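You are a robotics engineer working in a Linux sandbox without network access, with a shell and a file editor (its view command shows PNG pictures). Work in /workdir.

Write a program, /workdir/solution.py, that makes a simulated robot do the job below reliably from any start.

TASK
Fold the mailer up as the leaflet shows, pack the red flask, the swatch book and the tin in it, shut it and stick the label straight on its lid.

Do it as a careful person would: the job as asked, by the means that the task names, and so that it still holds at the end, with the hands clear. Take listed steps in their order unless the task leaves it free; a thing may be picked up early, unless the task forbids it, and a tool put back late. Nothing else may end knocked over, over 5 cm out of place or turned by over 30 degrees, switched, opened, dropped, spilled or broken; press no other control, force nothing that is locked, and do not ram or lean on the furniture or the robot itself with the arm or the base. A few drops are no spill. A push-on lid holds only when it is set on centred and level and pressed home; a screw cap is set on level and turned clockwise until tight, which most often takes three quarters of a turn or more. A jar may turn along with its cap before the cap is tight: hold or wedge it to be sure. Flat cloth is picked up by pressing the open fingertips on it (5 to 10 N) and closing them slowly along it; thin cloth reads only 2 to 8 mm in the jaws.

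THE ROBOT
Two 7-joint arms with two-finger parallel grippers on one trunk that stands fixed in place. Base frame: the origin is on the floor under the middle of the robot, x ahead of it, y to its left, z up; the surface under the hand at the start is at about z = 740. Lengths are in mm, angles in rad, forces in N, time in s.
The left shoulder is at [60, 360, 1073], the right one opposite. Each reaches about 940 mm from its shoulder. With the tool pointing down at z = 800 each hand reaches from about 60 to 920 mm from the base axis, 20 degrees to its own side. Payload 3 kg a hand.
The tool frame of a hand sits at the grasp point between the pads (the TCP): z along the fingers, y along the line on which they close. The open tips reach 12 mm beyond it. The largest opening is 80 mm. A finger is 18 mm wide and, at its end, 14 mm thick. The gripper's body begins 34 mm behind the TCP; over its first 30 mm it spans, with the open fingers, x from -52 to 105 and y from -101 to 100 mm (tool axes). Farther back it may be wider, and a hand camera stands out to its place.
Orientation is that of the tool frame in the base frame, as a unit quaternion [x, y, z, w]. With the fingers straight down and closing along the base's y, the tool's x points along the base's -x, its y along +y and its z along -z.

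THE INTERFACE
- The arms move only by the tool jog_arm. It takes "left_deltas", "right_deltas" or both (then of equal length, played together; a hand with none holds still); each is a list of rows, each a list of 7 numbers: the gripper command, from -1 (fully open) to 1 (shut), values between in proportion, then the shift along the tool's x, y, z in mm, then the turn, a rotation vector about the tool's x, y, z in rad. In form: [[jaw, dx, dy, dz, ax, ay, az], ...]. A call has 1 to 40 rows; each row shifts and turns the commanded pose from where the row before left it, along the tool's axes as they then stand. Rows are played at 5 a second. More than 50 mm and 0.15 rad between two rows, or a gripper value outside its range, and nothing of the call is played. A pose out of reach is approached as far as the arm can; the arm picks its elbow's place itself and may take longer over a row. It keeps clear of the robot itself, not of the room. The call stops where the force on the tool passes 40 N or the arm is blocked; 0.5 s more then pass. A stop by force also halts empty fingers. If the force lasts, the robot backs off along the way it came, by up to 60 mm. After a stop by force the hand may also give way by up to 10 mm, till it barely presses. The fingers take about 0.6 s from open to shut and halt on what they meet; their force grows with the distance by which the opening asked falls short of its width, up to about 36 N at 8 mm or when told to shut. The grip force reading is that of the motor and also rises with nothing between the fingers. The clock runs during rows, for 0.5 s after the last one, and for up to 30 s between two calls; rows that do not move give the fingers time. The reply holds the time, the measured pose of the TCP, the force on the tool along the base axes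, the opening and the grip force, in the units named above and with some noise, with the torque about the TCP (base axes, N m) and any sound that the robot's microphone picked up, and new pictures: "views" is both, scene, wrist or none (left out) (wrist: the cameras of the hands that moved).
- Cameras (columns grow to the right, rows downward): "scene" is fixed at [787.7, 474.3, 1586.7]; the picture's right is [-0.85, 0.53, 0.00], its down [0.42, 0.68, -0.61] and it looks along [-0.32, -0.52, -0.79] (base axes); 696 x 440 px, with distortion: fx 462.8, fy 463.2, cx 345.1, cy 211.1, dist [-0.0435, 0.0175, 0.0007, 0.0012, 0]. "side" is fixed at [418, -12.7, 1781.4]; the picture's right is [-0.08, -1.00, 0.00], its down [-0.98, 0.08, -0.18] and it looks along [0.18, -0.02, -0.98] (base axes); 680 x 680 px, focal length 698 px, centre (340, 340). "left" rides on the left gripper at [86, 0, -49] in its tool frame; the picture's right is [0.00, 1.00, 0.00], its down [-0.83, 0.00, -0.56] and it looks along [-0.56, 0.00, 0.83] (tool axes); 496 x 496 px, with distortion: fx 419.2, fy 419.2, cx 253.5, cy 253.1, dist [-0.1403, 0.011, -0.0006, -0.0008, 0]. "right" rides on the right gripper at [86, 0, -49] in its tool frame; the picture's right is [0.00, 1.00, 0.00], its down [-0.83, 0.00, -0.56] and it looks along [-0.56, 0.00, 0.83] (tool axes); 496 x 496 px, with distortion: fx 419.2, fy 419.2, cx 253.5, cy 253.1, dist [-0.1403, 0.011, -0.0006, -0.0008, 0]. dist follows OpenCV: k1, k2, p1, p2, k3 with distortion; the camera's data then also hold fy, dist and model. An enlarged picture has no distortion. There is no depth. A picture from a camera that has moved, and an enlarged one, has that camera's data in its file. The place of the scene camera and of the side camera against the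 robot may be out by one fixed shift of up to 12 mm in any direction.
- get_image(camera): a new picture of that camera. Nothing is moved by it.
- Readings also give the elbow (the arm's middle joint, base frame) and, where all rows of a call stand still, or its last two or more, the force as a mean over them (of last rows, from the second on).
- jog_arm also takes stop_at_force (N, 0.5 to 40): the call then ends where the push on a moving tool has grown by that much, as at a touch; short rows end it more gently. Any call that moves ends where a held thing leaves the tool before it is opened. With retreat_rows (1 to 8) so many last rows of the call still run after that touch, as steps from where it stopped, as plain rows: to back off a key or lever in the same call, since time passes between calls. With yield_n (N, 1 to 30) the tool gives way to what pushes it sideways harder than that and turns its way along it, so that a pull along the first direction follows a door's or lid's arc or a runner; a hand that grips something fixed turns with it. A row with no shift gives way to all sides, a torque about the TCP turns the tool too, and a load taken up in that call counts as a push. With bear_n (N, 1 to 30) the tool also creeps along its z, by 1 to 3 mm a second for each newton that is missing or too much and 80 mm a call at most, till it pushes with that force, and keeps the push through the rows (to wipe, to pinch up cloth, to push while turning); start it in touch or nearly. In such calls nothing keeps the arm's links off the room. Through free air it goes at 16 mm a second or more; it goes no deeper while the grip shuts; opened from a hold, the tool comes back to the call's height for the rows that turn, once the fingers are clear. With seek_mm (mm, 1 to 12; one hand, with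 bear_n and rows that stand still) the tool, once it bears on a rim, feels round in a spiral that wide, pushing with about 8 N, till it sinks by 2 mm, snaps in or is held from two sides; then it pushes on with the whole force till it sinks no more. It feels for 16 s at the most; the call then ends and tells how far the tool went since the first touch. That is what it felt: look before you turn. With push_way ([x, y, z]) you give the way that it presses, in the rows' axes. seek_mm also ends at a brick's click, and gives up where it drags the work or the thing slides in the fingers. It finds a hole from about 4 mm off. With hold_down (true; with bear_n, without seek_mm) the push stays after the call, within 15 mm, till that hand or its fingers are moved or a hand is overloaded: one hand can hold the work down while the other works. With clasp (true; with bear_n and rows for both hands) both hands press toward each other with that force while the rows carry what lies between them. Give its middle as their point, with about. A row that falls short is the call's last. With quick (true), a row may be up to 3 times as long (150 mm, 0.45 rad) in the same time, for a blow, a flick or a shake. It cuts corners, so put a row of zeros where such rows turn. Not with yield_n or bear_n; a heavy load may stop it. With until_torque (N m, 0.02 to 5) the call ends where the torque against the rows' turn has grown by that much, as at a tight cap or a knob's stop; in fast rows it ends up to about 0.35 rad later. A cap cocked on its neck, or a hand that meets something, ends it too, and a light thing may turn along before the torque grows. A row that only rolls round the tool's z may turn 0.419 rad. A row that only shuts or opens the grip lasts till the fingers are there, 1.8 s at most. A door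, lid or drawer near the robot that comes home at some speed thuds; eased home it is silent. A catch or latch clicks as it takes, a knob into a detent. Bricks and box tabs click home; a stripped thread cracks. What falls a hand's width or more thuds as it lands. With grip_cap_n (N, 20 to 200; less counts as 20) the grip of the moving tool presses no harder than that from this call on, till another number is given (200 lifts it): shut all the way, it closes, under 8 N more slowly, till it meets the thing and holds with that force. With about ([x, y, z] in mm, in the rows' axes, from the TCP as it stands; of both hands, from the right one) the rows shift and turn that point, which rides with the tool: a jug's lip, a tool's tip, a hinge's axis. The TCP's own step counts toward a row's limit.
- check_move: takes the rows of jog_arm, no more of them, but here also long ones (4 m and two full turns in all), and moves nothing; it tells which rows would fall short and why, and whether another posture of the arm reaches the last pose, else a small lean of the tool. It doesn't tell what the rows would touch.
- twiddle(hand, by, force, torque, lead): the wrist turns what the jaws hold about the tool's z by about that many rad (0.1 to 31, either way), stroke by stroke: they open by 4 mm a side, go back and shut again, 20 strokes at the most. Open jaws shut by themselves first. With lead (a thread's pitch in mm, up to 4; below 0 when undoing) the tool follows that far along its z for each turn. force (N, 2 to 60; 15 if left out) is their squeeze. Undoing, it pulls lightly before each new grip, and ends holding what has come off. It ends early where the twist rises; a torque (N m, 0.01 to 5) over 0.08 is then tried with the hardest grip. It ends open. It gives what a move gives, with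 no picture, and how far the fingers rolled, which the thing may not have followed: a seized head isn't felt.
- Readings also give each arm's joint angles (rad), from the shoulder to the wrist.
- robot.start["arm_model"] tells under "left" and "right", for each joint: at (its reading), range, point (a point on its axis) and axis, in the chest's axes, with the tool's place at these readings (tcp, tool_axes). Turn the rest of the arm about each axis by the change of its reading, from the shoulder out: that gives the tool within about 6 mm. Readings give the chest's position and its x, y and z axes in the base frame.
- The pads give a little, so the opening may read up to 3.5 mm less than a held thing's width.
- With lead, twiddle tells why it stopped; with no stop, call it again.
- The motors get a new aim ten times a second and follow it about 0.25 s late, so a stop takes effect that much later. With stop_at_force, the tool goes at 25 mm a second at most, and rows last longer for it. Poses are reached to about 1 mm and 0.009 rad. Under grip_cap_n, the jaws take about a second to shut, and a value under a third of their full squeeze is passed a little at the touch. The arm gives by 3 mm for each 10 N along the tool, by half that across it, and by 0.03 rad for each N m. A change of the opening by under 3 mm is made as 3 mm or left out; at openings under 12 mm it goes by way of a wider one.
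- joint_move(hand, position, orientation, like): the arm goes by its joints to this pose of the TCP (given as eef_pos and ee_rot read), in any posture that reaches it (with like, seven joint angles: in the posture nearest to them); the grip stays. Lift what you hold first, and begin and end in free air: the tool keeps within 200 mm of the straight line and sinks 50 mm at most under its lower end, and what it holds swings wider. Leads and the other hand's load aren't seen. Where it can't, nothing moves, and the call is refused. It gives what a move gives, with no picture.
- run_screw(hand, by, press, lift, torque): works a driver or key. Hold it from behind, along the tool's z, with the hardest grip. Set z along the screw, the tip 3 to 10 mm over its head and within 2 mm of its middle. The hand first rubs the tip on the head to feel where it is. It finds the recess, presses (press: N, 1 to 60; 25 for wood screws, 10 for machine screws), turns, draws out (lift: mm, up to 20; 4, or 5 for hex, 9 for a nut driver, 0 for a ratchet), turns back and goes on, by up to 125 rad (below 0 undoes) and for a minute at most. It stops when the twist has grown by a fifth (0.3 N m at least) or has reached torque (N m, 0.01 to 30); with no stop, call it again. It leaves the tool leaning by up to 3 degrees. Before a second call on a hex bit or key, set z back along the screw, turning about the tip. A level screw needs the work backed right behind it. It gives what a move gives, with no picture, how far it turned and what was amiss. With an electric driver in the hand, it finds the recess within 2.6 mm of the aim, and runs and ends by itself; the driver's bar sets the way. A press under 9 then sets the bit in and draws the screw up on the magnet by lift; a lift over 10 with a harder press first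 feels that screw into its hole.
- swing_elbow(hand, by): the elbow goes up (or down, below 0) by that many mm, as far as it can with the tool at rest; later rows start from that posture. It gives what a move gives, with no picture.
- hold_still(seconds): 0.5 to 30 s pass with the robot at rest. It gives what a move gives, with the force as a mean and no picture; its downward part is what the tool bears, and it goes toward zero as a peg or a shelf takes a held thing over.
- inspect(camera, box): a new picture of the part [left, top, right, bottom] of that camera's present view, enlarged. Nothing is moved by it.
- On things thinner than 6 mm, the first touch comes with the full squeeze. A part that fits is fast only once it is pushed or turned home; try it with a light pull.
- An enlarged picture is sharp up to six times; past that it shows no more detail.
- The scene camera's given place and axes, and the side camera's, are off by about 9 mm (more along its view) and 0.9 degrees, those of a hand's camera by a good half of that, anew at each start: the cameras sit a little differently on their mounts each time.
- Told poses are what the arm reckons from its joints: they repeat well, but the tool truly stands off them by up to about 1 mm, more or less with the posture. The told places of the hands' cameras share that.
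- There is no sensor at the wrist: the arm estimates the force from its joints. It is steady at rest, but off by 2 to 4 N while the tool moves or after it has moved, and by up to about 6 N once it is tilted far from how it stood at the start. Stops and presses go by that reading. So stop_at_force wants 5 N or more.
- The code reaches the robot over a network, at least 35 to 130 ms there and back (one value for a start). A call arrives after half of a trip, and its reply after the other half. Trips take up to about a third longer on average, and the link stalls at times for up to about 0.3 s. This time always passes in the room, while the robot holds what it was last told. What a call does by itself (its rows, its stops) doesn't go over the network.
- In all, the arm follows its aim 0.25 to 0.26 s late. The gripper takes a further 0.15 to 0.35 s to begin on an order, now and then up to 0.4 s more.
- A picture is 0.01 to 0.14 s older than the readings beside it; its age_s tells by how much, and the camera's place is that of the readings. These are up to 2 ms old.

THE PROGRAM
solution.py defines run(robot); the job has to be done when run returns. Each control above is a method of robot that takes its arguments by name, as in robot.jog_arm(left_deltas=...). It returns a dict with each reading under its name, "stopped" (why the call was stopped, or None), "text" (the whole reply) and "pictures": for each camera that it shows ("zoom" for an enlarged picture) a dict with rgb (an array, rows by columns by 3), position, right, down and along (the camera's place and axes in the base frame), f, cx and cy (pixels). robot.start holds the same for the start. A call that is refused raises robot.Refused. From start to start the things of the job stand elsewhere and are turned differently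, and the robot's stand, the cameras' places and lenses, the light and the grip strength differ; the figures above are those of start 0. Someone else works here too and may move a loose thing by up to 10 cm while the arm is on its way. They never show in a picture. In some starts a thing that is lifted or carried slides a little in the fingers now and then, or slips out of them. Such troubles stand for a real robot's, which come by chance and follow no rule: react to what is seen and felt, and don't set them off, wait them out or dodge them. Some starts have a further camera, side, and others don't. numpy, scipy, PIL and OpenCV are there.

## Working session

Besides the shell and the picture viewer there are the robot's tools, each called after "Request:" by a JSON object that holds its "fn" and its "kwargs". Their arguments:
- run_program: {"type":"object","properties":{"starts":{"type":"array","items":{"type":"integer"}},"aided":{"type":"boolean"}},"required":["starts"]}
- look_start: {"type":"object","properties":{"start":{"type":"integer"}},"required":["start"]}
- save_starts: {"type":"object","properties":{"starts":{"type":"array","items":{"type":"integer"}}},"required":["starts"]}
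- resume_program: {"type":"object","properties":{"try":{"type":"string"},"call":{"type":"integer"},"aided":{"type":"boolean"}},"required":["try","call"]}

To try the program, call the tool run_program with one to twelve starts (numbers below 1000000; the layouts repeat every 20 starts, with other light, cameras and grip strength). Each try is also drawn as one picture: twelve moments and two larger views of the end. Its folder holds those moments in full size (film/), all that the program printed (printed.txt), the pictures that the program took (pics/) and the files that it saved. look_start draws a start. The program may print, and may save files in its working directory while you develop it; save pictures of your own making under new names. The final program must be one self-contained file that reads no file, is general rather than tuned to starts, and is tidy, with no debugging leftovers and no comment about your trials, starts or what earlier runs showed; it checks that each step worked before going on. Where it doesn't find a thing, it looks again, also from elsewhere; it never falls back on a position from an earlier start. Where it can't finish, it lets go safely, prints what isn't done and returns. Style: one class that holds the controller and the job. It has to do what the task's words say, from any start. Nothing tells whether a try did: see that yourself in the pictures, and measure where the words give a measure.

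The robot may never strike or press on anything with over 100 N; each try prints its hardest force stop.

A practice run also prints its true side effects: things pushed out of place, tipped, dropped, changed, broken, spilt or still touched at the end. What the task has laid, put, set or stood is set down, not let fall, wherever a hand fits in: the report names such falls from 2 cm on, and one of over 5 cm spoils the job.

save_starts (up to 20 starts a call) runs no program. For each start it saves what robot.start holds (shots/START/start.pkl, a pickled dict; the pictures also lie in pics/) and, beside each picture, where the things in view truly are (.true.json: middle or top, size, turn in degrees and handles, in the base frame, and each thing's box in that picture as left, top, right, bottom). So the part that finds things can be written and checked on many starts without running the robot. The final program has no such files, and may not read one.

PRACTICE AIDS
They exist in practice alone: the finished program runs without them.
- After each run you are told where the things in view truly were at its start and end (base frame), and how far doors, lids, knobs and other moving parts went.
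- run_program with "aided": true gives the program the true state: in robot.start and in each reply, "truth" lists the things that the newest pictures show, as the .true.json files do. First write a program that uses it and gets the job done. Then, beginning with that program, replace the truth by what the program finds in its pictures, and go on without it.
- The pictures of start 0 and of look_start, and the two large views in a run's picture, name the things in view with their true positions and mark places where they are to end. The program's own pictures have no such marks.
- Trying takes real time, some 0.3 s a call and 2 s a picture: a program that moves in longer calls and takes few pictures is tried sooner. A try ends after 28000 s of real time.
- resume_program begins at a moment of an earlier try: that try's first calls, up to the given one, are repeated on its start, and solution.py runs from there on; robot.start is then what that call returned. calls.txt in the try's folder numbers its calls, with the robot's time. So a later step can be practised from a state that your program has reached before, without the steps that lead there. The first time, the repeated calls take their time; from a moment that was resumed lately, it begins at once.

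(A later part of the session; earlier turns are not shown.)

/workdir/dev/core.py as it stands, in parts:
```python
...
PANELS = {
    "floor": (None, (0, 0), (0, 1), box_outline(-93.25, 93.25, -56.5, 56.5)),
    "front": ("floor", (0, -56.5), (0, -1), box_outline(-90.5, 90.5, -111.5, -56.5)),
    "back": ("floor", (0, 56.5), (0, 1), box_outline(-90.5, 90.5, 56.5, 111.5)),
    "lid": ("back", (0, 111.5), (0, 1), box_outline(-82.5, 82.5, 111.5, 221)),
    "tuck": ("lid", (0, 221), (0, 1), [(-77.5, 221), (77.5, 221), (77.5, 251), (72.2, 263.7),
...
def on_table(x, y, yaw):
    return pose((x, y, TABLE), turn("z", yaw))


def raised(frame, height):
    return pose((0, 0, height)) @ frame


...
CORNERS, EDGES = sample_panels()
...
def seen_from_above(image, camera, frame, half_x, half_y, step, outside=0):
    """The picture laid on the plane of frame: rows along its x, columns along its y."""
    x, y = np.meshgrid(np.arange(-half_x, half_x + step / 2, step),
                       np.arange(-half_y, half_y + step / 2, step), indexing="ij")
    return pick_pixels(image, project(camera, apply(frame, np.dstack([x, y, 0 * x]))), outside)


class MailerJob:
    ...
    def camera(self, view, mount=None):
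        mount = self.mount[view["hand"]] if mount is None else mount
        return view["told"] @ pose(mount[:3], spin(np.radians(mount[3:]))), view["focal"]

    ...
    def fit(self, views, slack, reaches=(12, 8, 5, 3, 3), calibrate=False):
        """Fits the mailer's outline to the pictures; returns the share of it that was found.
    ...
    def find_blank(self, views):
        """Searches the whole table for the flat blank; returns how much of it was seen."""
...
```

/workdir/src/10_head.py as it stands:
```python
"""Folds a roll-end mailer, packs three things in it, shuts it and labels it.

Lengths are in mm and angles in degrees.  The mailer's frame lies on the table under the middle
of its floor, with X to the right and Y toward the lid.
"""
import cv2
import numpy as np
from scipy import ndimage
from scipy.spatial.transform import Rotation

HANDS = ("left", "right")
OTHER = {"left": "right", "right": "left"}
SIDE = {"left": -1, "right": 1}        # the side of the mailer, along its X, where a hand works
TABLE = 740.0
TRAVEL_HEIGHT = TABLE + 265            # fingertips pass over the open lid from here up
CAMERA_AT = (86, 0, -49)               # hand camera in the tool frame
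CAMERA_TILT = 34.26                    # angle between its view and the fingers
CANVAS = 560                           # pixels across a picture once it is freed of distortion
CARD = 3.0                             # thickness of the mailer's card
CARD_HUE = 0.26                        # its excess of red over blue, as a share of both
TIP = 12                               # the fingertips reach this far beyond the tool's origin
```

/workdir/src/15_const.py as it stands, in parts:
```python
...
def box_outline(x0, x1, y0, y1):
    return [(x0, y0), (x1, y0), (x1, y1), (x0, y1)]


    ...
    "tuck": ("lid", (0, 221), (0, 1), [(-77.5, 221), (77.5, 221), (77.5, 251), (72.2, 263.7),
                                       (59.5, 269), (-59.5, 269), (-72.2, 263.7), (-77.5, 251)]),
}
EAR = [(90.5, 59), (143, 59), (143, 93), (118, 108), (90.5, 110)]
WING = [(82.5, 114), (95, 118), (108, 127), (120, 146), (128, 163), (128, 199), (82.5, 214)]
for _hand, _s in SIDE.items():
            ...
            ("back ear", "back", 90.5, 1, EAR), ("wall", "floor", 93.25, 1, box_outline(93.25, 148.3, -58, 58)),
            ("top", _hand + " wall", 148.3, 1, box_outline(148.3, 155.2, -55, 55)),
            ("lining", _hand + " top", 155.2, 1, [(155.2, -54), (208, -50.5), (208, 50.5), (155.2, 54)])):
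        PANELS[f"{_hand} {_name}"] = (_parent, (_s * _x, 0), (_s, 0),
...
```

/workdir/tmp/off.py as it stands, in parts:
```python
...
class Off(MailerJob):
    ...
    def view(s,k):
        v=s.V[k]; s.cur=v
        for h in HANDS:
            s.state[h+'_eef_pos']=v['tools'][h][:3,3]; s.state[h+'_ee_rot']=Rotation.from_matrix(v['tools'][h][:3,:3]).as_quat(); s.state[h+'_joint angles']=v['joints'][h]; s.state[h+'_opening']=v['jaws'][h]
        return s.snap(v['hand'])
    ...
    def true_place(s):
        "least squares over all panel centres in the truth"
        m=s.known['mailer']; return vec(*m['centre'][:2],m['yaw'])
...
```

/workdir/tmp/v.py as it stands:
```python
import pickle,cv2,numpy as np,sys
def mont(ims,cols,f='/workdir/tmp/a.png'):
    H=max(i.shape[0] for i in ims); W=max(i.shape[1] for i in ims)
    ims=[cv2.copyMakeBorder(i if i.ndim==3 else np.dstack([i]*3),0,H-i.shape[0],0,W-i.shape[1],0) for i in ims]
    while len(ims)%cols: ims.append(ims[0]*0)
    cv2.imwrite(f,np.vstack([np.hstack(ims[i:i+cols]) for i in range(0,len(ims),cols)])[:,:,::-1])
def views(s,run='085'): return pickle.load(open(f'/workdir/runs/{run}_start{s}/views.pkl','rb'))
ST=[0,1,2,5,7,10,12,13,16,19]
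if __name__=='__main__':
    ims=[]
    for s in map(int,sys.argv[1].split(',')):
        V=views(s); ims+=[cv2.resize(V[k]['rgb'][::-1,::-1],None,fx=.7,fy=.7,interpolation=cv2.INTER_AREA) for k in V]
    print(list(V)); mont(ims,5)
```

```bash
cd /workdir; for r in 034 064 068 070 076 077 080 082 083; do echo == $r; cat runs/${r}*/log.txt | cut -c1-210; done | head -150
```

```text
== 034
[3] t=8 hold l:[  28.3 -169.8   12.3] F[0.4 0.2 0.4] o80 r:[27.3 45.7 17.6] F[ 4.8 -0.3 18.3] o80   |  ([542.0, 18.0, 741.0], -149.0, 0)
[5] t=15 50 l:[  27.5 -144.6   53.8] F[-1.1 -7.8 -1. ] o79   | fw=45 low=1 row=1 ([545.0, 15.0, 742.0], -149.0, 1)
[6] t=18 off l:[  28.4 -169.8   28.9] F[0.8 0.7 0.5] o80   | fw=19 row=1 ([545.0, 16.0, 741.0], -149.0, 0)
[7] t=22 90 l:[  27.8 -110.8   54.2] F[ 0.4 -4.   1.8] o79   | fw=87 ([545.0, 16.0, 741.0], -149.0, 0)
[8] t=25 140 l:[ 27.6 -78.2  41.2] F[ 1.6 -4.7  6.8] o79 r:[25.5 48.7 17.5] F[ 1.6  4.  18.3] o80   | fw=137 lfe=-4 rfe=-4 ([545.0, 16.0, 741.0], -149.0, 0)
[10] t=36 off l:[  28.3 -164.1   88.3] F[ 0.2  0.7 -2. ] o80   | fw=81 rfe=-1 ([545.0, 17.0, 741.0], -149.0, 0)
[15] t=48 hold l:[ -0.5 -35.4  17.7] F[ 2.5 -2.7 20.5] o80 r:[  0.2 287.1  12.3] F[-0.1  0.5  2.6] o0   | fw=70 lfe=-1 rfe=-1 ([544.0, 17.0, 741.0], -149.0, 0)
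[17] t=55 P1 r:[  0.2 234.1 134.2] F[1.1 5.4 2.3] o0   | bw=6 fw=70 lfe=-1 l=38 rfe=-1 tf=6 ([544.0, 17.0, 741.0], -149.0, 0)
[18] t=57 P1 off r:[  0.1 293.7  54.5] F[0.3 0.3 1.3] o0   | fw=70 lfe=-1 l=15 rfe=-1 tf=1 ([544.0, 17.0, 741.0], -149.0, 0)
[19] t=64 P15 r:[  0.3  18.7 187.7] F[-0.3  0.9  1.7] o0   | bw=75 fw=70 lfe=-1 l=43 rfe=-1 tf=4 ([544.0, 17.0, 741.0], -149.0, 0)
[20] t=67 P15 off r:[ -0.5 250.1  36.2] F[-0.2  1.8  0.1] o0   | bw=32 fw=70 lfe=-1 l=20 rfe=-1 tf=1 ([545.0, 17.0, 741.0], -149.0, 0)
[21] t=71 P2 r:[ 0.2 80.5 53.5] F[0.  4.1 0.9] o0   | bw=80 fw=70 lfe=-1 l=21 rfe=-1 ([545.0, 17.0, 741.0], -149.0, 0)
[22] t=75 P3 l:[ -1.1 -35.6  17.7] F[ 1.6 -4.  20.3] o80 r:[-0.4 33.1 38.1] F[ 7.  14.4 15.9] o0   | bw=143 fw=70 lbe=-18 lfe=-1 l=-31 rbe=-18 rfe=-1 ([545.0, 17.0, 741.0], -149.0, 0)
[24] t=88 dwell l:[ -1.6 -36.   17.7] F[ 1.5 -5.5 21.3] o80 r:[-0.9 31.8 36.9] F[ 3.7 11.6 12.7] o0   | bw=145 fw=70 lbe=-25 lfe=-1 l=-35 rbe=-25 rfe=-1 ([545.0, 18.0, 741.0], -149.0, 0)
[25] t=92 off l:[ -1.6 -35.8  17.7] F[ 1.3 -5.1 21.1] o80 r:[  0.3 230.9  67.7] F[ 0.1 -0.3  0.4] o0   | bw=84 fw=70 lbe=-11 l=-12 rbe=-11 ([545.0, 18.0, 741.0], -149.0, 0)
[27] t=95 clear l:[  0.1 -59.8 117.8] F[ 1.1  0.4 -0.9] o80 r:[ -0.6 266.4 211.4] F[ 0.9 -1.1 -0.4] o0   | bw=84 fw=70 l=-12 tf=-1 ([545.0, 18.0, 741.0], -149.0, 0)
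[32] t=106 grip l:[-60.3 -56.1  32.2] F[ 0.9 -0.8  2.6] o3 r:[253.  334.6 259.1] F[ 1.1 -0.2  0.1] o0   | bw=80 fw=90 lbe=-11 l=-12 ([545.0, 18.0, 742.0], -149.0, 0)
[35] t=111 B l:[-60.1 -56.   32. ] F[-2.3 -3.5 13.9] o3 r:[469.2 -40.1 259.4] F[ 1.  -0.3 -1.6] o0   | bw=80 fw=90 lbe=-11 l=-12 ([540.0, 71.0, 742.0], -90.0, 0)
[3] t=8 hold l:[  27.6 -169.3   12.4] F[-0.8 -0.9  1.5] o80 r:[27.4 46.  17.7] F[ 3.3 -2.8 17.7] o80   |  ([542.0, 18.0, 741.0], -149.0, 0)
[5] t=15 50 l:[  27.4 -145.    54.4] F[-3.6 -8.8  0. ] o79   | bw=1 fw=43 low=1 row=1 ([545.0, 15.0, 743.0], -149.0, 1)
[6] t=17 off l:[  28.  -169.3   29.3] F[-1.4  0.5  0.8] o80   | fw=18 row=1 ([545.0, 16.0, 741.0], -149.0, 0)
[7] t=22 90 l:[  27.7 -110.1   54.4] F[-2.4 -4.3  3.7] o80   | fw=88 row=1 ([546.0, 16.0, 741.0], -149.0, 0)
[8] t=25 140 l:[ 27.6 -77.9  41.4] F[-0.  -4.9  8.1] o80 r:[25.8 49.7 17.8] F[ 1.5  4.4 16.6] o80   | fw=137 lfe=-4 rfe=-4 ([546.0, 16.0, 741.0], -149.0, 0)
[10] t=36 off l:[  28.3 -163.9   89.1] F[-1.5 -0.8 -0.3] o80   | fw=81 ([545.0, 16.0, 741.0], -149.0, 0)
[15] t=48 hold l:[ -0.6 -35.3  17.6] F[-0.2 -4.3 20.5] o80 r:[  0.2 287.6  12.3] F[-0.4 -1.1  0.8] o0   | fw=70 ([544.0, 16.0, 741.0], -149.0, 0)
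[17] t=54 P1 r:[  0.4 234.2 134.7] F[0.1 3.7 3.3] o0   | bw=7 fw=70 l=38 tf=6 ([544.0, 16.0, 741.0], -149.0, 0)
[18] t=56 P1 off r:[  0.3 294.4  55. ] F[ 0.7 -2.7  0.4] o0   | fw=70 l=14 tf=1 ([544.0, 16.0, 741.0], -149.0, 0)
[19] t=64 P15 r:[  0.6  19.6 188.1] F[-0.6 -0.4  1.2] o0   | bw=78 fw=70 l=39 tf=3 ([544.0, 16.0, 741.0], -149.0, 0)
[20] t=67 P15 off r:[ -0.1 251.1  37.3] F[ 0.6 -2.1  0.1] o0   | bw=34 fw=70 l=18 tf=1 ([544.0, 16.0, 741.0], -149.0, 0)
[21] t=70 P2 r:[ 0.7 81.  53.6] F[-0.6  2.7  0.5] o0   | bw=80 fw=70 l=22 ([544.0, 16.0, 741.0], -149.0, 0)
  ?? off right 11.6 ["right joints allow a turn about the tool's z of: [4.363, -2.443]"]
[22] t=75 ABORT l:[ -0.8 -35.2  17.6] F[-0.9 -4.6 20.1] o80 r:[-0.3 32.  36.3] F[ 8.9 10.9 21.6] o0   | bw=146 fw=70 lbe=-26 l=-37 rbe=-26 ([544.0, 16.0, 741.0], -149.0, 0)
== 064
tilted [88.8, 71.4, 94.1] [72.82, 5.21] [87.6, 82.2, 89.4, None] z 30.6 20.2 1.2 [-1.7, -1.5, 0.7] [541.0, 71.0, 742.0]
9 [90.0, 68.8, 94.1] [70.42, 5.76] [87.6, 82.6, 89.6, None] z 29.9 9.2 9.1 [-0.8, -4.6, 0.5] [541.0, 71.0, 742.0]
press [90.4, 69.7, 94.1] [71.2, 5.25] [87.6, 82.7, 89.8, None] z 29.3 9.4 9.8 [-4.0, -6.3, 12.1] [541.0, 72.0, 741.0]
press [90.1, 71.3, 94.1] [72.66, 4.78] [87.6, 82.8, 89.6, None] z 26.1 9.4 9.2 [-0.8, -5.0, 13.2] [541.0, 72.0, 741.0]
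press [90.1, 73.0, 94.1] [74.2, 4.19] [87.6, 82.9, 89.6, None] z 25.6 9.4 9.6 [-2.3, -5.8, 18.2] [541.0, 72.0, 741.0]
press [90.0, 78.0, 94.1] [78.84, 2.76] [87.6, 83.3, 89.6, None] z 25.1 9.4 9.8 [-3.7, -7.0, 22.6] [541.0, 72.0, 741.0]
  ~ heard: click, click
press [90.0, 81.4, 94.1] [82.05, 2.0] [87.9, 87.8, 89.5, None] z 24.6 9.4 9.4 [-7.3, -10.1, 32.1] [541.0, 72.0, 741.0]
open [89.5, 81.0, 94.1] [81.68, 2.18] [88.2, 87.9, 89.5, None] z 24.9 40.4 0.0 [-1.5, 0.4, 2.6] [540.0, 71.0, 742.0]
up [89.5, 81.0, 98.2] [85.66, 1.95] [88.2, 87.9, 89.5, None] z 86.5 40.4 0.0 [-0.7, -0.1, 0.7] [540.0, 71.0, 742.0]
== 068
[0] t=349 start l:[-77.7   0.2  49.9] F[-0.2  0.4  3.4] o42 r:[ 55.3 -58.1  36.1] F[0.4 0.4 8.1] o3   | bw=88 fw=88 lbe=89 lfe=89 liw=31 low=86 lwt=91 rfe=90 riw=98 row=90 rwt=81 ([541.0, 72.0, 741.0], -90.0, 0
[1] t=351 (96.5, 31, 34, -4) l:[-79.7  -0.6  41.9] F[ 0.2 -0.2  2.3] o33   | bw=88 fw=88 lbe=89 lfe=89 liw=45 low=88 lwt=98 rfe=90 riw=98 row=90 rwt=81 ([540.0, 73.0, 741.0], -90.0, 0)
[2] t=353 (97, 27, 28, -8) l:[-81.8  -0.6  37.4] F[ 2.  -0.9  2. ] o28   | bw=88 fw=88 lbe=90 lfe=90 liw=56 low=90 lwt=99 rfe=90 riw=98 row=90 rwt=81 ([540.0, 73.0, 742.0], -90.0, 0)
[3] t=355 (96.5, 24, 22, -5) l:[-84.1  -0.7  35.5] F[ 3.  -1.7  3.7] o24   | bw=88 fw=88 lbe=89 lfe=89 liw=62 low=89 lwt=98 rfe=90 riw=98 row=90 rwt=81 ([540.0, 73.0, 741.0], -90.0, 0)
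[4] t=356 (95.5, 22, 16, -1) l:[-86.4  -0.4  36.5] F[ 4.7 -1.3  4.8] o18   | bw=88 fw=88 lbe=89 lfe=89 liw=82 low=89 lwt=84 rfe=90 riw=98 row=90 rwt=81 ([540.0, 73.0, 741.0], -90.0, 0)
[5] t=358 (94.5, 21, 11, 3) l:[-88.5  -0.2  36.5] F[ 4.4 -1.4  8.8] o14   | bw=88 fw=88 lbe=89 lfe=89 liw=97 low=89 lwt=74 rfe=90 riw=98 row=90 rwt=81 ([540.0, 73.0, 741.0], -90.0, 0)
[6] t=360 (94, 21, 8, 4) l:[-89.5  -0.1  36.5] F[ 5.2 -2.9  9.3] o13   | bw=88 fw=88 lbe=89 lfe=89 liw=101 low=89 lwt=72 rfe=90 riw=98 row=90 rwt=81 ([540.0, 73.0, 741.0], -90.0, 0)
[7] t=362 7.5 l:[-88.4  -0.2  36.1] F[ 1.8 -4.2 15.9] o13   | bw=88 fw=88 lbe=90 lfe=90 liw=103 low=90 lwt=71 rfe=90 riw=98 row=90 rwt=81 ([540.0, 73.0, 741.0], -90.0, 0)
  ~ heard: click, click
[8] t=364 press l:[-90.3   0.8  25.7] F[-0.4 -0.3 11.6] o9   | bw=89 fw=88 lbe=90 lfe=90 liw=99 low=90 lwt=82 rfe=90 riw=98 row=90 rwt=81 ([540.0, 73.0, 741.0], -90.0, 0)
[11] t=368 latched? l:[-89.8   0.1 111.3] F[-0.  -1.  -0.5] o30   | fw=90 lbe=90 lfe=90 liw=97 low=90 lwt=82 l=-12 rfe=90 riw=98 row=90 rwt=81 ([540.0, 72.0, 744.0], -90.0, 2)
[12] t=368 end l:[-89.8   0.1 111.3] F[-0.  -1.  -0.5] o30 r:[ 55.2 -58.4  35.9] F[-1.  -0.8  5.7] o3   | bw=89 fw=90 lfe=90 liw=97 low=90 lwt=82 l=-12 rfe=90 riw=98 row=90 rwt=81 ([540.0, 72.0, 744.0], -90.0, 
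== 070
[4] t=420 free l:[-258.4   60.   222. ] F[0.  0.6 0.2] o50 r:[200.   99.9 269.7] F[ 1.2 -0.8 -0.1] o40   | bw=90 lfe=90 liw=97 low=90 lwt=82 l=-12 rlw=92 row=90 rwt=81 ([540.0, 72.0, 741.0], -90.0, 0)
[7] t=426 tuck held l:[-258.4   59.7  221.3] F[ 0.2  1.3 -0.8] o50 r:[  4.6  86.7 187.2] F[0.  0.3 0.6] o3   | bw=90 fw=90 liw=97 low=90 lwt=82 l=-12 rlw=92 row=90 rwt=81 ([540.0, 72.0, 742.0], -90.0, 0)
[8] t=429 at wing l:[-132.5  120.1  106.4] F[ 2.6  1.8 -1.6] o40   | bw=90 lfe=90 liw=97 low=90 lwt=82 l=-12 rlw=92 row=90 rwt=81 ([541.0, 72.0, 742.0], -90.0, 0)
[9] t=434 130 l:[-78.   66.5 118.6] F[-1.4  2.4 -1.6] o40 r:[  6.9  88.  187.1] F[ 1.9 -0.4  0.1] o3   | bw=90 fw=90 lfe=90 liw=97 llw=125 low=90 lwt=82 l=-12 rlw=92 rwt=81 tf=1 ([537.0, 68.0, 743.0], -89.0, 1)
[10] t=438 peak w=14.4 l:[-64.3  65.9 118.8] F[ 2.2  1.8 -0.5] o16 r:[  5.   87.4 187.6] F[0.8 0.4 0.3] o3   | bw=90 fw=90 lfe=90 liw=97 llw=158 low=90 lwt=82 l=-12 rlw=92 rwt=81 ([541.0, 71.0, 742.0], -90.0, 0
[12] t=447 dwell l:[-64.7  66.  118.6] F[ 1.1  2.6 -1.3] o14 r:[  5.4  87.3 187.6] F[ 1.1 -1.6  0.4] o3   | bw=90 fw=90 lfe=90 liw=97 llw=159 low=90 lwt=82 l=-12 rlw=92 rwt=81 ([541.0, 71.0, 742.0], -90.0, 0)
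[13] t=452 tuck bent l:[-64.4  66.1 118.7] F[ 2.7  3.7 -0.4] o15 r:[  4.6  58.4 176.9] F[ 0.5 -4.6  6.6] o3   | bw=90 fw=90 lfe=90 liw=97 llw=160 low=90 lwt=82 l=-10 rlw=92 rwt=81 tf=69 ([544.0, 71.0, 742.0], -
[15] t=455 tuck rest l:[-64.4  65.8 118.7] F[ 2.5  1.8 -0.5] o14 r:[  4.7  72.3 186.5] F[ 1.5 -1.6  3.8] o3   | bw=90 fw=90 lfe=90 liw=97 llw=160 low=90 lwt=82 l=-13 rlw=92 tf=34 ([541.0, 71.0, 742.0], -90.0, 0
[16] t=457 off l:[-154.2   71.6  118.1] F[ 3.5  2.  -0.4] o40 r:[  4.7  72.2 186.5] F[-0.  -1.8  4.6] o3   | bw=90 lfe=90 liw=97 llw=92 low=90 lwt=82 l=-13 rlw=92 rwt=81 tf=34 ([540.0, 71.0, 741.0], -90.0, 0)
[20] t=463 end l:[-236.4  140.5  194.7] F[ 1.   1.4 -1.2] o40 r:[129.7  52.6 266.2] F[ 0.8 -0.7  0.4] o50   | bw=90 liw=97 llw=92 low=90 lwt=82 l=-13 rlw=92 row=90 rwt=81 tf=34 ([539.0, 71.0, 741.0], -90.0, 0)
== 076
[3] t=463 creased l:[-64.7  66.2 118.6] F[ 2.9  2.7 -1. ] o14 r:[ -5.8  82.2 170.2] F[ 1.4 -0.9  7.2] o60   | bw=90 fw=90 liw=97 llw=163 low=90 lwt=82 l=-8 rbe=90 rlw=92 rwt=81 tf=118 ([544.0, 73.0, 742.0], -91
[5] t=474 crease off l:[-64.6  66.5 118.7] F[ 3.4  2.9 -1. ] o14 r:[ -4.7 102.7 261.8] F[-0.2 -1.2 -1.5] o60   | bw=90 fw=90 liw=97 llw=160 low=90 lwt=82 l=-12 rbe=90 rlw=92 rwt=81 tf=70 ([543.0, 71.0, 742.0], 
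[6] t=477 off l:[-155.3   72.   116.8] F[ 2.7  2.2 -0.8] o40 r:[ -5.2 102.6 261.4] F[ 0.2 -0.2 -0.6] o60   | bw=90 fw=90 liw=97 llw=94 low=90 lwt=82 l=-12 rbe=90 rlw=92 rwt=81 tf=70 ([549.0, 66.0, 741.0], -93.0
[9] t=481 free l:[-246.3  -21.7  260.1] F[-0.3  0.5  0.5] o40 r:[111.4  57.6 298.8] F[ 0.7 -0.8  2.1] o60   | llw=94 low=90 lwt=82 l=-12 rbe=90 riw=98 rlw=92 row=90 rwt=81 tf=70 ([549.0, 66.0, 741.0], -93.0, 0)
[10] t=487 above l:[-103.     0.1   78.6] F[ 2.6  2.1 -1.8] o60 r:[111.2  57.5 299. ] F[-0.1 -0.7 -0.1] o60   | bw=90 fw=90 liw=97 llw=94 low=90 lwt=82 l=-12 rlw=92 rwt=81 tf=70 ([549.0, 66.0, 741.0], -93.0, 0)
[11] t=490 held l:[-101.8    0.2   69.2] F[ 2.1  1.1 15.4] o60 r:[111.3  57.3 299.2] F[-0.2 -0.6 -0.3] o60   | bw=90 fw=90 liw=97 llw=94 low=90 lwt=82 l=-12 riw=98 rlw=92 tf=70 ([549.0, 66.0, 741.0], -93.0, 0)
[13] t=494 (10, 72) r:[ -0.2  10.2 182.7] F[ 0.9 -0.4  1.1] o0   | bw=91 fw=90 liw=97 llw=94 low=90 lwt=82 l=6 rlw=92 rwt=81 tf=78 ([549.0, 66.0, 741.0], -93.0, 0)
[14] t=496 (35, 84) r:[ -1.  -33.7 149.8] F[-0.8 -0.8  2.2] o0   | bw=91 fw=90 liw=97 llw=94 low=90 lwt=82 l=24 rlw=92 rwt=81 tf=94 ([549.0, 66.0, 741.0], -93.0, 0)
[15] t=499 (55, 103) r:[ -0.6 -53.  108.9] F[ 1.1 -1.9  0.6] o0   | bw=91 fw=90 liw=97 llw=94 low=90 lwt=82 l=7 rlw=92 rwt=81 tf=99 ([549.0, 66.0, 741.0], -93.0, 0)
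[16] t=500 (60, 108) r:[ -0.8 -53.8  98.7] F[ 1.6 -2.2  2.8] o0   | fw=90 liw=97 llw=94 low=90 lwt=82 l=9 riw=98 rlw=92 rwt=81 tf=109 ([549.0, 66.0, 741.0], -93.0, 0)
[17] t=502 (71, 106) r:[ -0.7 -58.9  76.7] F[ 1.9  0.3 -0.9] o0   | bw=91 fw=90 liw=97 llw=94 low=90 lwt=82 l=3 riw=98 row=90 rwt=81 ([549.0, 66.0, 741.0], -93.0, 0)
[19] t=506 let l:[-101.8    0.7   69.1] F[ 2.2  1.2 15.3] o60 r:[ -0.6 -21.7 120. ] F[-0.2 -1.3  0.5] o0   | bw=89 fw=90 liw=97 llw=94 low=90 lwt=82 l=-8 riw=98 rlw=92 rwt=81 tf=70 ([550.0, 66.0, 741.0], -93.0,
[20] t=509 home l:[-101.8    0.7   69.1] F[ 2.3  1.4 15.4] o60 r:[ -0.2 -36.2  67.6] F[-0.7 -1.9  0.7] o0   | bw=89 fw=90 liw=97 llw=94 low=90 lwt=82 l=-2 rbe=90 riw=98 row=90 rwt=81 ([550.0, 66.0, 741.0], -93.
[22] t=517 off l:[-101.8    0.9   68.9] F[ 2.3  2.  15.4] o60 r:[ -0.4 -36.5 127.6] F[ 0.  -0.8  0.2] o0   | bw=89 fw=90 liw=97 llw=94 low=90 lwt=82 l=-2 riw=98 rlw=92 rwt=81 tf=69 ([550.0, 66.0, 741.0], -93.0,
[25] t=539 end l:[-161.5   -0.8  110.7] F[ 3.9  3.5 -1.3] o60 r:[ -0.7 -36.3 127.5] F[ 0.6 -1.6  0.4] o0   | fw=90 liw=97 llw=94 low=90 lwt=82 l=-1 riw=98 rlw=92 rwt=81 tf=69 ([550.0, 66.0, 741.0], -93.0, 0)
== 077
[1] t=481 free l:[-245.8  -22.   260.2] F[-0.   0.4  0.7] o40 r:[111.5  56.4 298.6] F[ 1.  -1.7  0.7] o60   | lbe=90 liw=97 llw=94 low=90 lwt=82 l=-12 rlw=92 row=90 rwt=81 tf=70 ([549.0, 66.0, 741.0], -93.0, 0)
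[4] t=493 held l:[-101.8    2.1   69. ] F[ 3.2  0.6 15.4] o60 r:[119.6  60.4 300.5] F[-0.6 -0.8 -0.9] o60   | bw=90 fw=90 lbe=90 liw=97 llw=94 low=90 lwt=82 l=-12 rlw=92 tf=70 ([549.0, 66.0, 741.0], -93.0, 0)
[6] t=499 48 r:[  0.9 -41.  132.7] F[0.1 0.  0.9] o57   | bw=91 fw=90 lbe=90 liw=97 llw=94 low=90 lwt=82 l=46 rlw=92 tf=70 ([549.0, 66.0, 741.0], -93.0, 0)
[7] t=502 (56, 88) r:[  0.2 -24.6 107. ] F[ 1.2 -2.6  3. ] o57   | fw=90 lbe=90 liw=97 llw=94 low=90 lwt=82 l=54 rlw=92 rwt=81 tf=90 ([549.0, 66.0, 741.0], -93.0, 0)
[8] t=504 (60, 104) r:[  0.3 -18.9  99.4] F[ 0.6 -5.8  6.2] o58   | fw=90 lbe=90 liw=97 llw=94 low=90 lwt=82 l=58 rlw=92 rwt=81 tf=102 ([549.0, 66.0, 741.0], -93.0, 0)
[9] t=505 (63, 108) r:[  0.  -17.3  96. ] F[ 1.8 -5.6  6.7] o58   | fw=90 lbe=90 liw=97 llw=94 low=90 lwt=82 l=60 rlw=92 rwt=81 tf=106 ([549.0, 66.0, 741.0], -93.0, 0)
[10] t=507 (71, 105) r:[ -0.2 -20.8  89.5] F[-1.2 -4.   8. ] o58   | fw=90 lbe=90 liw=97 llw=94 low=90 lwt=82 l=67 rlw=92 rwt=81 tf=102 ([550.0, 66.0, 741.0], -93.0, 0)
[12] t=511 home l:[-101.7    2.7   69. ] F[ 4.   1.7 14.9] o60 r:[  1.  -32.2  69.1] F[2.3 0.  5.2] o57   | bw=91 fw=89 lbe=90 liw=97 llw=94 low=90 lwt=82 l=89 rlw=92 row=90 rwt=81 tf=90 ([549.0, 66.0, 741.0], 
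[14] t=519 off l:[-101.6    2.7   68.9] F[ 3.9  1.8 14.8] o60 r:[  0.9 -33.1 127.6] F[ 0.3 -1.4  0.9] o57   | bw=91 fw=89 lbe=90 liw=97 llw=94 low=90 lwt=82 l=90 rlw=92 row=90 rwt=81 tf=90 ([549.0, 66.0, 741.0]
[17] t=550 end l:[-161.3    1.5  110.9] F[ 4.1  2.3 -1.6] o60 r:[  0.7 -32.8 127.4] F[ 0.8 -1.5  1.3] o57   | bw=91 fw=89 lbe=90 liw=97 llw=94 low=90 lwt=82 l=90 rlw=92 row=90 rwt=81 tf=90 ([549.0, 66.0, 741.0]
== 080
[[  -0.8    0.6    0.1  416.8]
 [   0.3    0.3    0.9 -372.9]
 [   0.5    0.8   -0.4  814.7]
 [   0.     0.     0.     1. ]]
[2] t=559 near l:[-101.4   -1.1  300.6] F[-0.9 -0.8 -0.6] o60 r:[ 452.5 -121.6   83.8] F[ 0.5 -1.6  3. ] o30   | bw=91 fw=89 lfe=90 liw=97 llw=94 low=90 lwt=82 l=90 rwt=81 tf=90 ([549.0, 66.0, 741.0], -93.0, 0)
[13] t=575 shut r:[ 442.9 -103.2   89.9] F[0.4 3.2 8.7] o0   | bw=91 fw=89 l=90 riw=99 rlw=92 row=90 rwt=81 tf=90 ([549.0, 66.0, 741.0], -93.0, 0)
[16] t=578 up r:[435.9 -90.1 120. ] F[-0.5 -1.   0.7] o0   | bw=91 fw=89 l=90 riw=99 rlw=92 row=90 rwt=81 tf=90 ([549.0, 66.0, 741.0], -93.0, 0)
[19] t=583 up r:[432.5 -85.5 165.1] F[-0.4 -1.  -0.3] o0   | bw=91 fw=89 l=90 riw=99 rlw=92 row=90 rwt=81 tf=90 ([549.0, 66.0, 741.0], -93.0, 0)
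{'name': 'label', 'centre': [465.0, -349.0, 881.0], 'size': [56.0, 76.0, 0.0], 'yaw': -66.0, 'tilt': 44, 'foot_top_z': [855.0, 907.0]} {'name': 'label feeder', 'centre': [491.0, -338.0, 777.0], 'size': [120.0, 
== 082
[10] t=601 laid r:[ 22.6 -24.9  77.9] F[ 1.8 -0.2  1.9] o0   | bw=91 fw=89 llw=94 lwt=82 l=90 rfe=90 riw=99 rlw=92 row=90 rwt=81 tf=89 ([550.0, 65.0, 741.0], -93.0, 0)
{'name': 'label', 'centre': [555.0, 44.0, 807.0], 'size': [56.0, 76.0, 0.0], 'yaw': -94.0, 'tilt': 2, 'foot_top_z': [796.0, 819.0]}
[16] t=607 out r:[ 22.7 -38.3  81.3] F[ 0.9 -0.5  1.6] o16   | bw=91 fw=89 liw=97 llw=94 lwt=82 l=90 riw=99 rlw=92 row=90 rwt=81 tf=89 ([540.0, 64.0, 741.0], -96.0, 0)
{'name': 'label', 'centre': [539.0, 43.0, 808.0], 'size': [56.0, 76.0, 0.0], 'yaw': -97.0, 'tilt': 21, 'foot_top_z': [797.0, 818.0]}
{'name': 'label', 'centre': [511.0, 40.0, 816.0], 'size': [56.0, 76.0, 0.0], 'yaw': -105.0, 'tilt': 44, 'foot_top_z': [797.0, 836.0]}
== 083
[4] t=610 pressed l:[ 8.3 19.  74.4] F[ 0.5  1.  18.8] o0 r:[ 23.6 -24.7  78.5] F[2.9 0.6 1.6] o0   | bw=91 fw=89 liw=97 lwt=82 l=92 rfe=90 riw=99 rlw=92 row=90 rwt=80 tf=88 ([550.0, 64.0, 741.0], -93.0, 0)
{'name': 'label', 'centre': [555.0, 44.0, 808.0], 'size': [56.0, 76.0, 0.0], 'yaw': -94.0, 'tilt': 1, 'foot_top_z': [796.0, 819.0]}
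[10] t=615 out l:[ 8.3 18.9 74.4] F[ 0.5  0.7 18.6] o0 r:[ 22.1 -31.7  79.6] F[-0.   0.1  1.7] o16   | bw=91 fw=89 liw=97 lwt=82 l=92 rfe=90 riw=99 rlw=92 row=90 rwt=80 tf=88 ([550.0, 64.0, 741.0], -93.0, 0)
{'name': 'label', 'centre': [554.0, 46.0, 801.0], 'size': [56.0, 76.0, 0.0], 'yaw': -94.0, 'tilt': 6, 'foot_top_z': [796.0, 805.0]}
[13] t=618 out l:[ 8.3 18.9 74.4] F[ 0.4  1.2 18.4] o0 r:[ 22.  -43.3  79.7] F[-0.5  0.5  2.5] o16   | bw=91 fw=89 liw=97 lwt=82 l=92 rfe=90 riw=99 rlw=92 row=90 rwt=80 tf=88 ([550.0, 64.0, 741.0], -93.0, 0)
{'name': 'label', 'centre': [554.0, 45.0, 796.0], 'size': [56.0, 76.0, 0.0], 'yaw': -94.0, 'tilt': 2, 'foot_top_z': [795.0, 798.0]}
{'name': 'label', 'centre': [554.0, 45.0, 796.0], 'size': [56.0, 76.0, 0.0], 'yaw': -94.0, 'tilt': 2, 'foot_top_z': [795.0, 798.0]}
{'name': 'label', 'centre': [554.0, 45.0, 796.0], 'size': [56.0, 76.0, 0.0], 'yaw': -94.0, 'tilt': 2, 'foot_top_z': [795.0, 798.0]}
```

```bash
cd /workdir; sed -i 's/CARD_HUE = 0.26/CARD_HUE = 0.21/' src/10_head.py; dev/mk; cd tmp; python3 off.py; python3 - <<'E'
import sys; sys.path.insert(0,'/workdir/dev')
from core import *
import pickle
R=np.array(pickle.load(open('R.pkl','rb')))
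N=list(PANELS); G={}
for i,e in R:
    r=EDGES[int(i)]; k=(N[int(r[0])],tuple(r[4:6].round(2)),r[3]); G.setdefault(k,[]).append((e,r[1],r[2]))
for k,v in G.items():
    v=np.array(v); ok=abs(v[:,0])<3
    if ok.sum()>30 and not k[0].startswith('left'): print(k[0],np.array(k[1]),k[2],len(v),ok.mean().round(2),np.median(v[ok,0]).round(2),v[:,1:].mean(0).round())
E
```

```text
0 0.89 [ 4. -3.  3.] [ 0.74 -0.86  0.16] 0.92 mean 0.1 sd 0.56 [-1.88  3.55  4.46 -0.04  0.37  0.56] [ 0.45 -4.28 -0.51  0.24 -0.01  0.23] [0.99 0.98 0.98 0.98] 0.2 0.8
1 0.9 [ 9. -9.  1.] [ 0.64 -0.1   0.17] 0.85 mean 0.1 sd 0.58 [ 8.28 -5.38  1.64 -0.09 -0.31  0.74] [ 0.91 -0.01 -2.32  0.22  0.04 -0.13] [0.99 0.99 1.01 1.02] 0.2 0.8
2 0.85 [-5.  3. -2.] [-0.01  0.33  0.41] 0.88 mean 0.08 sd 0.52 [ 8.24  0.18  4.34 -0.06  0.2  -0.06] [-1.04  1.91 -1.72 -0.57  0.13 -0.19] [0.99 1.   1.   0.98] 0.2 0.8
5 0.87 [1. 1. 2.] [-0.37 -0.54  0.09] 0.92 mean 0.07 sd 0.48 [-2.75  3.76  5.22 -0.07  0.47 -0.34] [-0.05 -5.35 -1.38  0.47 -0.27  0.14] [1.   0.99 0.99 0.99] 0.2 0.8
7 0.93 [-6. -8.  0.] [-1.01 -0.04  0.25] 0.8 mean -0.11 sd 0.68 [ 1.39  1.33  6.26 -0.45  0.24 -0.46] [ 1.2   1.35 -0.15  0.17  0.53  0.63] [1.   1.   0.99 1.  ] 0.2 0.8
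10 0.84 [ 1.  2. -1.] [ 0.87  0.74 -0.05] 0.85 mean 0.09 sd 0.5 [ 2.48 -1.72 -6.76  0.19 -0.31 -0.29] [-6.59 -0.85  3.01 -0.4   0.18 -0.08] [0.98 0.97 0.98 0.99] 0.2 0.8
12 0.92 [-7.  4. -1.] [-0.28  1.22 -0.51] 0.84 mean 0.16 sd 0.61 [-2.29  0.21 -1.82 -0.39 -0.3   0.03] [ 2.25  4.07  4.02 -0.87 -0.38  0.09] [0.97 0.98 0.95 0.96] 0.2 0.8
13 0.83 [ 2.  2. -2.] [1.22 0.54 0.41] 0.79 mean 0.14 sd 0.6 [-5.47 -4.99  0.7  -0.47  0.49 -0.59] [-1.57  3.45 -3.22 -0.02  0.37 -0.04] [0.97 0.98 1.02 1.03] 0.2 0.8
16 0.9 [-2.  5. -3.] [ 0.42  0.4  -0.28] 0.87 mean 0.06 sd 0.52 [-2.   -0.1  10.43 -0.04 -0.22  0.21] [-3.63  0.22 -5.67 -0.47  0.3   0.22] [1.01 1.01 0.99 1.  ] 0.2 0.9
19 0.84 [-2.  1.  3.] [0.41 0.31 0.41] 0.91 mean 0.1 sd 0.56 [ 0.69  2.59  1.8   0.32  0.33 -0.35] [-6.42 -2.81  0.07 -0.2   0.16  0.29] [1.   1.01 0.98 0.98] 0.2 0.8
front [1. 0.] 3.0 1480 0.87 0.07 [  -0. -112.]
lid [0. 1.] 3.0 55 0.84 -0.42 [ 82. 190.]
lid [-1.  0.] 3.0 80 1.0 -0.42 [  0. 221.]
lid [ 0. -1.] 3.0 53 0.81 -0.06 [-82. 193.]
tuck [0. 1.] 3.0 280 1.0 0.05 [ 78. 236.]
tuck [-0.39  0.92] 3.0 120 1.0 0.25 [ 75. 257.]
tuck [-0.92  0.39] 3.0 120 1.0 -0.15 [ 66. 266.]
tuck [-1.  0.] 3.0 960 0.99 -0.64 [  0. 269.]
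tuck [-0.92 -0.39] 3.0 120 0.98 -0.04 [-66. 266.]
tuck [-0.39 -0.92] 3.0 120 0.99 0.29 [-75. 257.]
tuck [ 0. -1.] 0.0 136 0.95 -0.05 [-78. 237.]
tuck [ 0. -1.] 3.0 280 1.0 0.12 [-78. 236.]
right wing [0.95 0.3 ] 0.0 57 0.98 -0.23 [ 91. 117.]
right wing [0.95 0.3 ] 3.0 50 0.98 -0.33 [ 91. 117.]
right wing [0.82 0.57] 0.0 133 1.0 0.44 [101. 122.]
right wing [0.82 0.57] 3.0 127 1.0 0.33 [101. 122.]
right wing [0.53 0.85] 3.0 198 0.99 0.3 [114. 136.]
right wing [0.43 0.9 ] 3.0 160 0.98 -0.49 [124. 154.]
right wing [0. 1.] 3.0 320 0.99 0.08 [128. 181.]
right wing [-0.95  0.31] 3.0 400 1.0 0.08 [105. 206.]
right front ear [ 0. -1.] 3.0 280 0.91 0.64 [143. -76.]
right front ear [-0.86 -0.51] 3.0 239 0.96 0.06 [ 131. -100.]
right front ear [-1.   -0.07] 3.0 240 0.98 0.39 [ 104. -109.]
right back ear [0. 1.] 3.0 280 0.95 0.63 [143.  76.]
right back ear [-0.86  0.51] 3.0 240 1.0 0.36 [130. 100.]
right back ear [-1.    0.07] 0.0 129 1.0 0.47 [104. 109.]
right back ear [-1.    0.07] 3.0 233 1.0 0.49 [104. 109.]
right wall [1. 0.] 3.0 40 1.0 0.25 [146. -58.]
right wall [0. 1.] 3.0 69 0.99 -0.89 [148.  -9.]
right wall [-1.  0.] 3.0 35 0.97 0.17 [146.  58.]
right top [1. 0.] 3.0 80 1.0 1.1 [152. -55.]
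right top [-1.  0.] 0.0 49 1.0 1.09 [152.  55.]
right top [-1.  0.] 3.0 65 1.0 1.03 [152.  55.]
right lining [1.   0.07] 0.0 171 0.98 -0.23 [182. -52.]
right lining [1.   0.07] 3.0 436 0.96 0.06 [181. -52.]
right lining [0. 1.] 3.0 832 0.83 -0.61 [208.   0.]
right lining [-1.    0.07] 0.0 323 0.99 0.05 [182.  52.]
right lining [-1.    0.07] 3.0 377 0.98 0.04 [182.  52.]
tuck [0. 1.] 0.0 149 0.98 0.02 [ 78. 236.]
tuck [-0.39  0.92] 0.0 42 1.0 0.08 [ 75. 257.]
right wing [0.53 0.85] 0.0 132 1.0 0.26 [114. 136.]
right wing [0.43 0.9 ] 0.0 103 1.0 -0.68 [124. 155.]
right wing [0. 1.] 0.0 138 0.99 -0.14 [128. 181.]
right front ear [ 0. -1.] 0.0 101 0.87 0.28 [143. -76.]
right back ear [0. 1.] 0.0 107 0.94 0.39 [143.  76.]
right back ear [-0.86  0.51] 0.0 87 1.0 0.46 [130. 101.]
right wing [-0.95  0.31] 0.0 40 1.0 -0.16 [104. 207.]
front [1. 0.] 0.0 139 0.88 -0.52 [  -4. -112.]
```

```bash
cd /workdir; python3 - <<'E'
import re
p='src/15_const.py'; s=open(p).read()
s=s.replace('(59.5, 269), (-59.5, 269)','(59.5, 269.5), (-59.5, 269.5)')
s=s.replace('EAR = [(90.5, 59), (143, 59), (143, 93), (118, 108), (90.5, 110)]','EAR = [(90.5, 59), (142.5, 59), (142.5, 93), (118, 107.6), (90.5, 109.5)]')
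s=s.replace('(108, 127), (120, 146), (128, 163)','(108, 127.5), (121, 147), (128, 162)')
s=s.replace('box_outline(148.3, 155.2, -55, 55)','box_outline(148.3, 155.2, -54, 54)').replace('(208, -50.5), (208, 50.5)','(208.5, -50.5), (208.5, 50.5)')
open(p,'w').write(s)
E
dev/mk; cd tmp; cat > t.py <<'E'
from off import *
ims=[]
for st in ST:
    j=Off(st); S=[j.view('sl'),j.view('sr')]; j.find_blank(S); C=[j.view(k) for k in('al','bl','ar','br')]
    q=j.fit(S+C,{},(16,12,8,5,3,3),True); print(st,round(q,2),j.place-j.true_place())
    F=on_table(550,0,0); T=[seen_from_above(v['rgb']*(1-v['hidden'][...,None]),j.camera(v),F,450,750,2.5) for v in S]
    n=sum((t.sum(2)>0)*1. for t in T); ims.append(np.clip(sum(T)/np.maximum(n,1)[...,None]*190,0,255).astype('uint8')[::-1,::-1].copy())
    cv2.putText(ims[-1],str(st),(5,20),0,.7,(255,255,0),2)
mont(ims[:9],3)
E
python3 t.py
```

```text
0 0.94 [ 0.7  -0.88  0.19]
1 0.87 [ 0.69 -0.17  0.19]
2 0.89 [-0.    0.35  0.41]
5 0.93 [-0.38 -0.53  0.08]
7 0.81 [-0.87 -0.12  0.26]
10 0.87 [ 0.67  0.75 -0.  ]
12 0.85 [-0.12  1.28 -0.48]
13 0.8 [1.24 0.42 0.43]
16 0.88 [ 0.45  0.41 -0.29]
19 0.93 [0.38 0.27 0.43]
```

View /workdir/tmp/a.png

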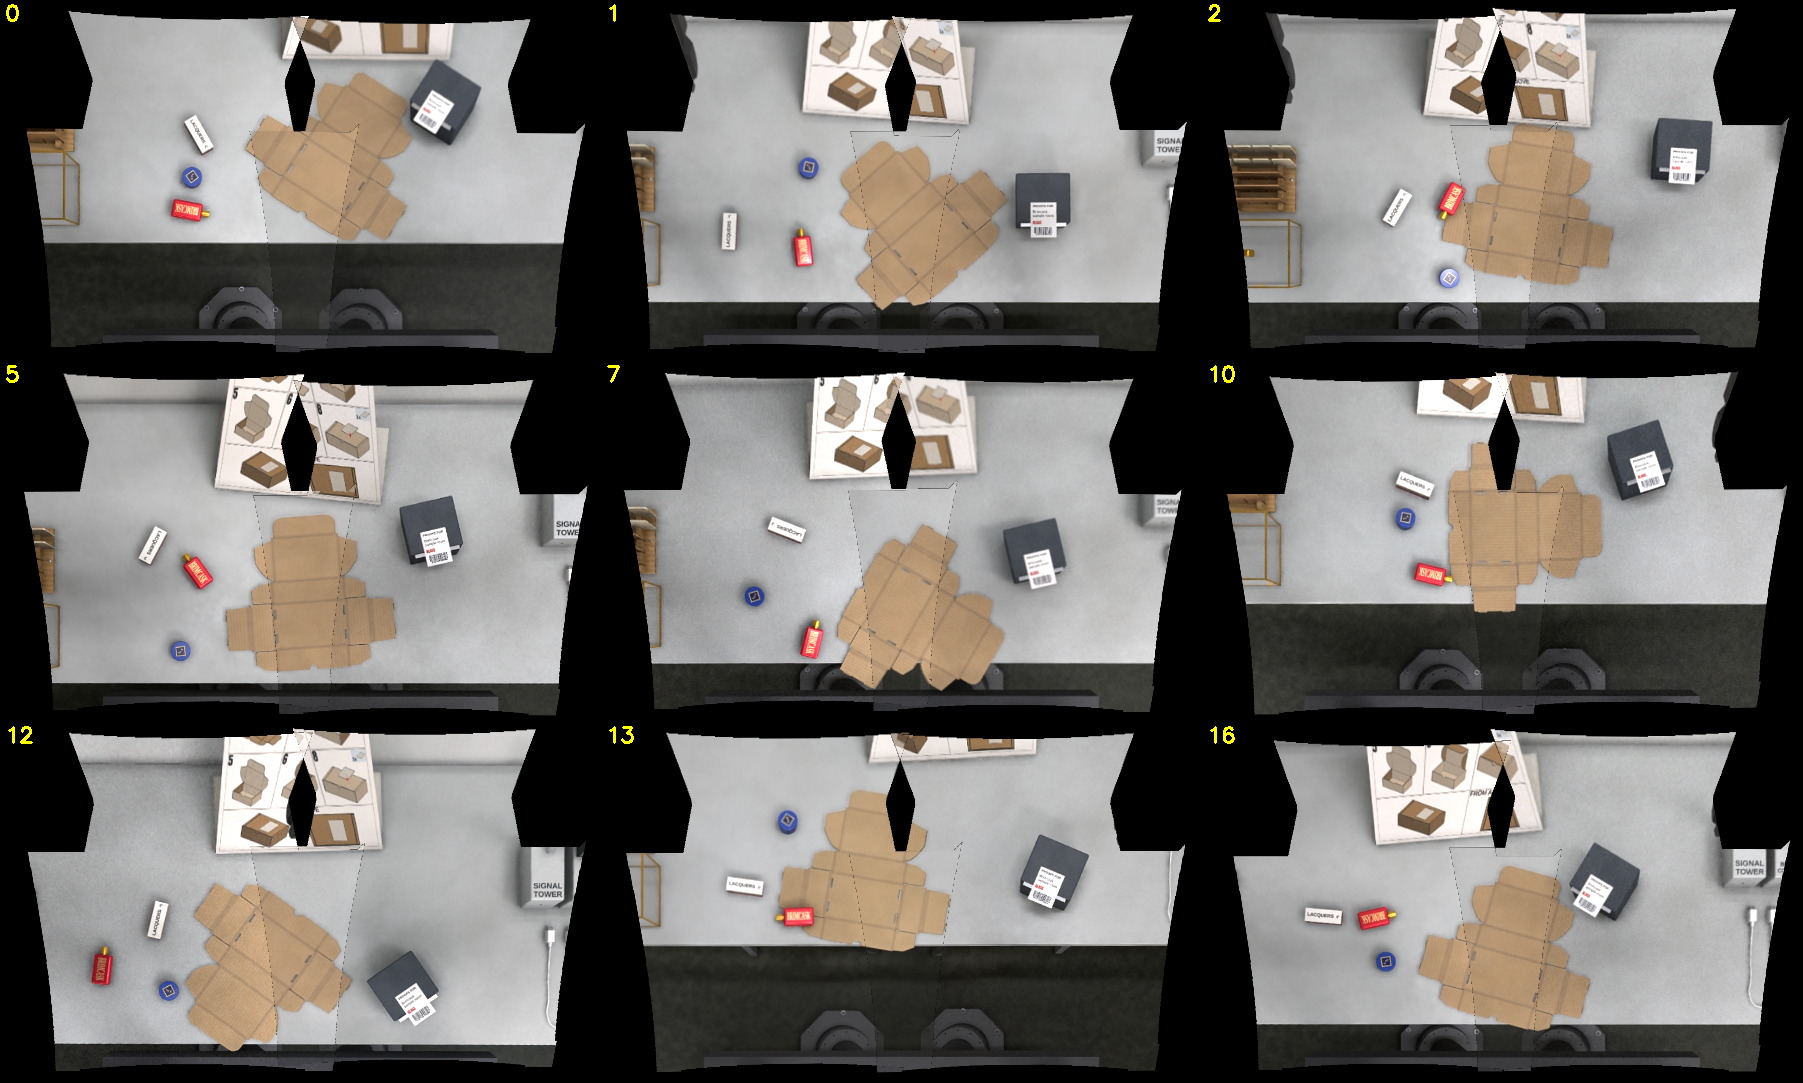

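```bash
cd /workdir/tmp; cat > t.py <<'E'
from off import *
ims=[]
for st in ST:
    j=Off(st); S=[j.view('sl'),j.view('sr')]; j.find_blank(S); C=[j.view(k) for k in('al','bl','ar','br')]
    q=j.fit(S+C,{},(16,12,8,5,3,3),True)
    for k,n,z in(('laskl','red flask',18),('bookl','swatch book',16),('tinl','tin',18),('labelr','label',75)):
        v=j.view(k); t=j.known[n]; F=raised(on_table(*t['centre'][:2],t['yaw']),z)
        im=seen_from_above(v['rgb'],j.camera(v),F,42,62,.7); ims.append(np.clip(im*150,0,255).astype('uint8'))
        if st in (0,2): print(n,t)
mont([ims[4*i+k] for k in range(4) for i in range(10)],10)
E
python3 t.py
```

```text
red flask {'name': 'red flask', 'centre': [471.0, 275.0, 749.0], 'size': [44.0, 92.0, 18.0], 'yaw': 169.0, 'tilt': 0, 'foot_top_z': [740.0, 758.0]}
swatch book {'name': 'swatch book', 'centre': [657.0, 255.0, 748.0], 'size': [32.0, 88.0, 16.0], 'yaw': 120.0, 'tilt': 0, 'foot_top_z': [740.0, 756.0]}
tin {'name': 'tin', 'centre': [552.0, 272.0, 749.0], 'size': [48.0, 48.0, 18.0], 'yaw': 171.0, 'tilt': 0, 'foot_top_z': [740.0, 758.0]}
label {'name': 'label', 'centre': [671.0, -326.0, 815.0], 'size': [56.0, 76.0, 0.0], 'yaw': -122.0, 'tilt': 0, 'foot_top_z': [815.0, 816.0]}
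red flask {'name': 'red flask', 'centre': [492.0, 134.0, 752.0], 'size': [44.0, 92.0, 18.0], 'yaw': 63.0, 'tilt': 0, 'foot_top_z': [743.0, 761.0]}
swatch book {'name': 'swatch book', 'centre': [478.0, 263.0, 748.0], 'size': [32.0, 88.0, 16.0], 'yaw': -120.0, 'tilt': 0, 'foot_top_z': [740.0, 756.0]}
tin {'name': 'tin', 'centre': [306.0, 137.0, 749.0], 'size': [48.0, 48.0, 18.0], 'yaw': 10.0, 'tilt': 0, 'foot_top_z': [740.0, 758.0]}
label {'name': 'label', 'centre': [554.0, -430.0, 815.0], 'size': [56.0, 76.0, 0.0], 'yaw': -94.0, 'tilt': 0, 'foot_top_z': [815.0, 816.0]}
```

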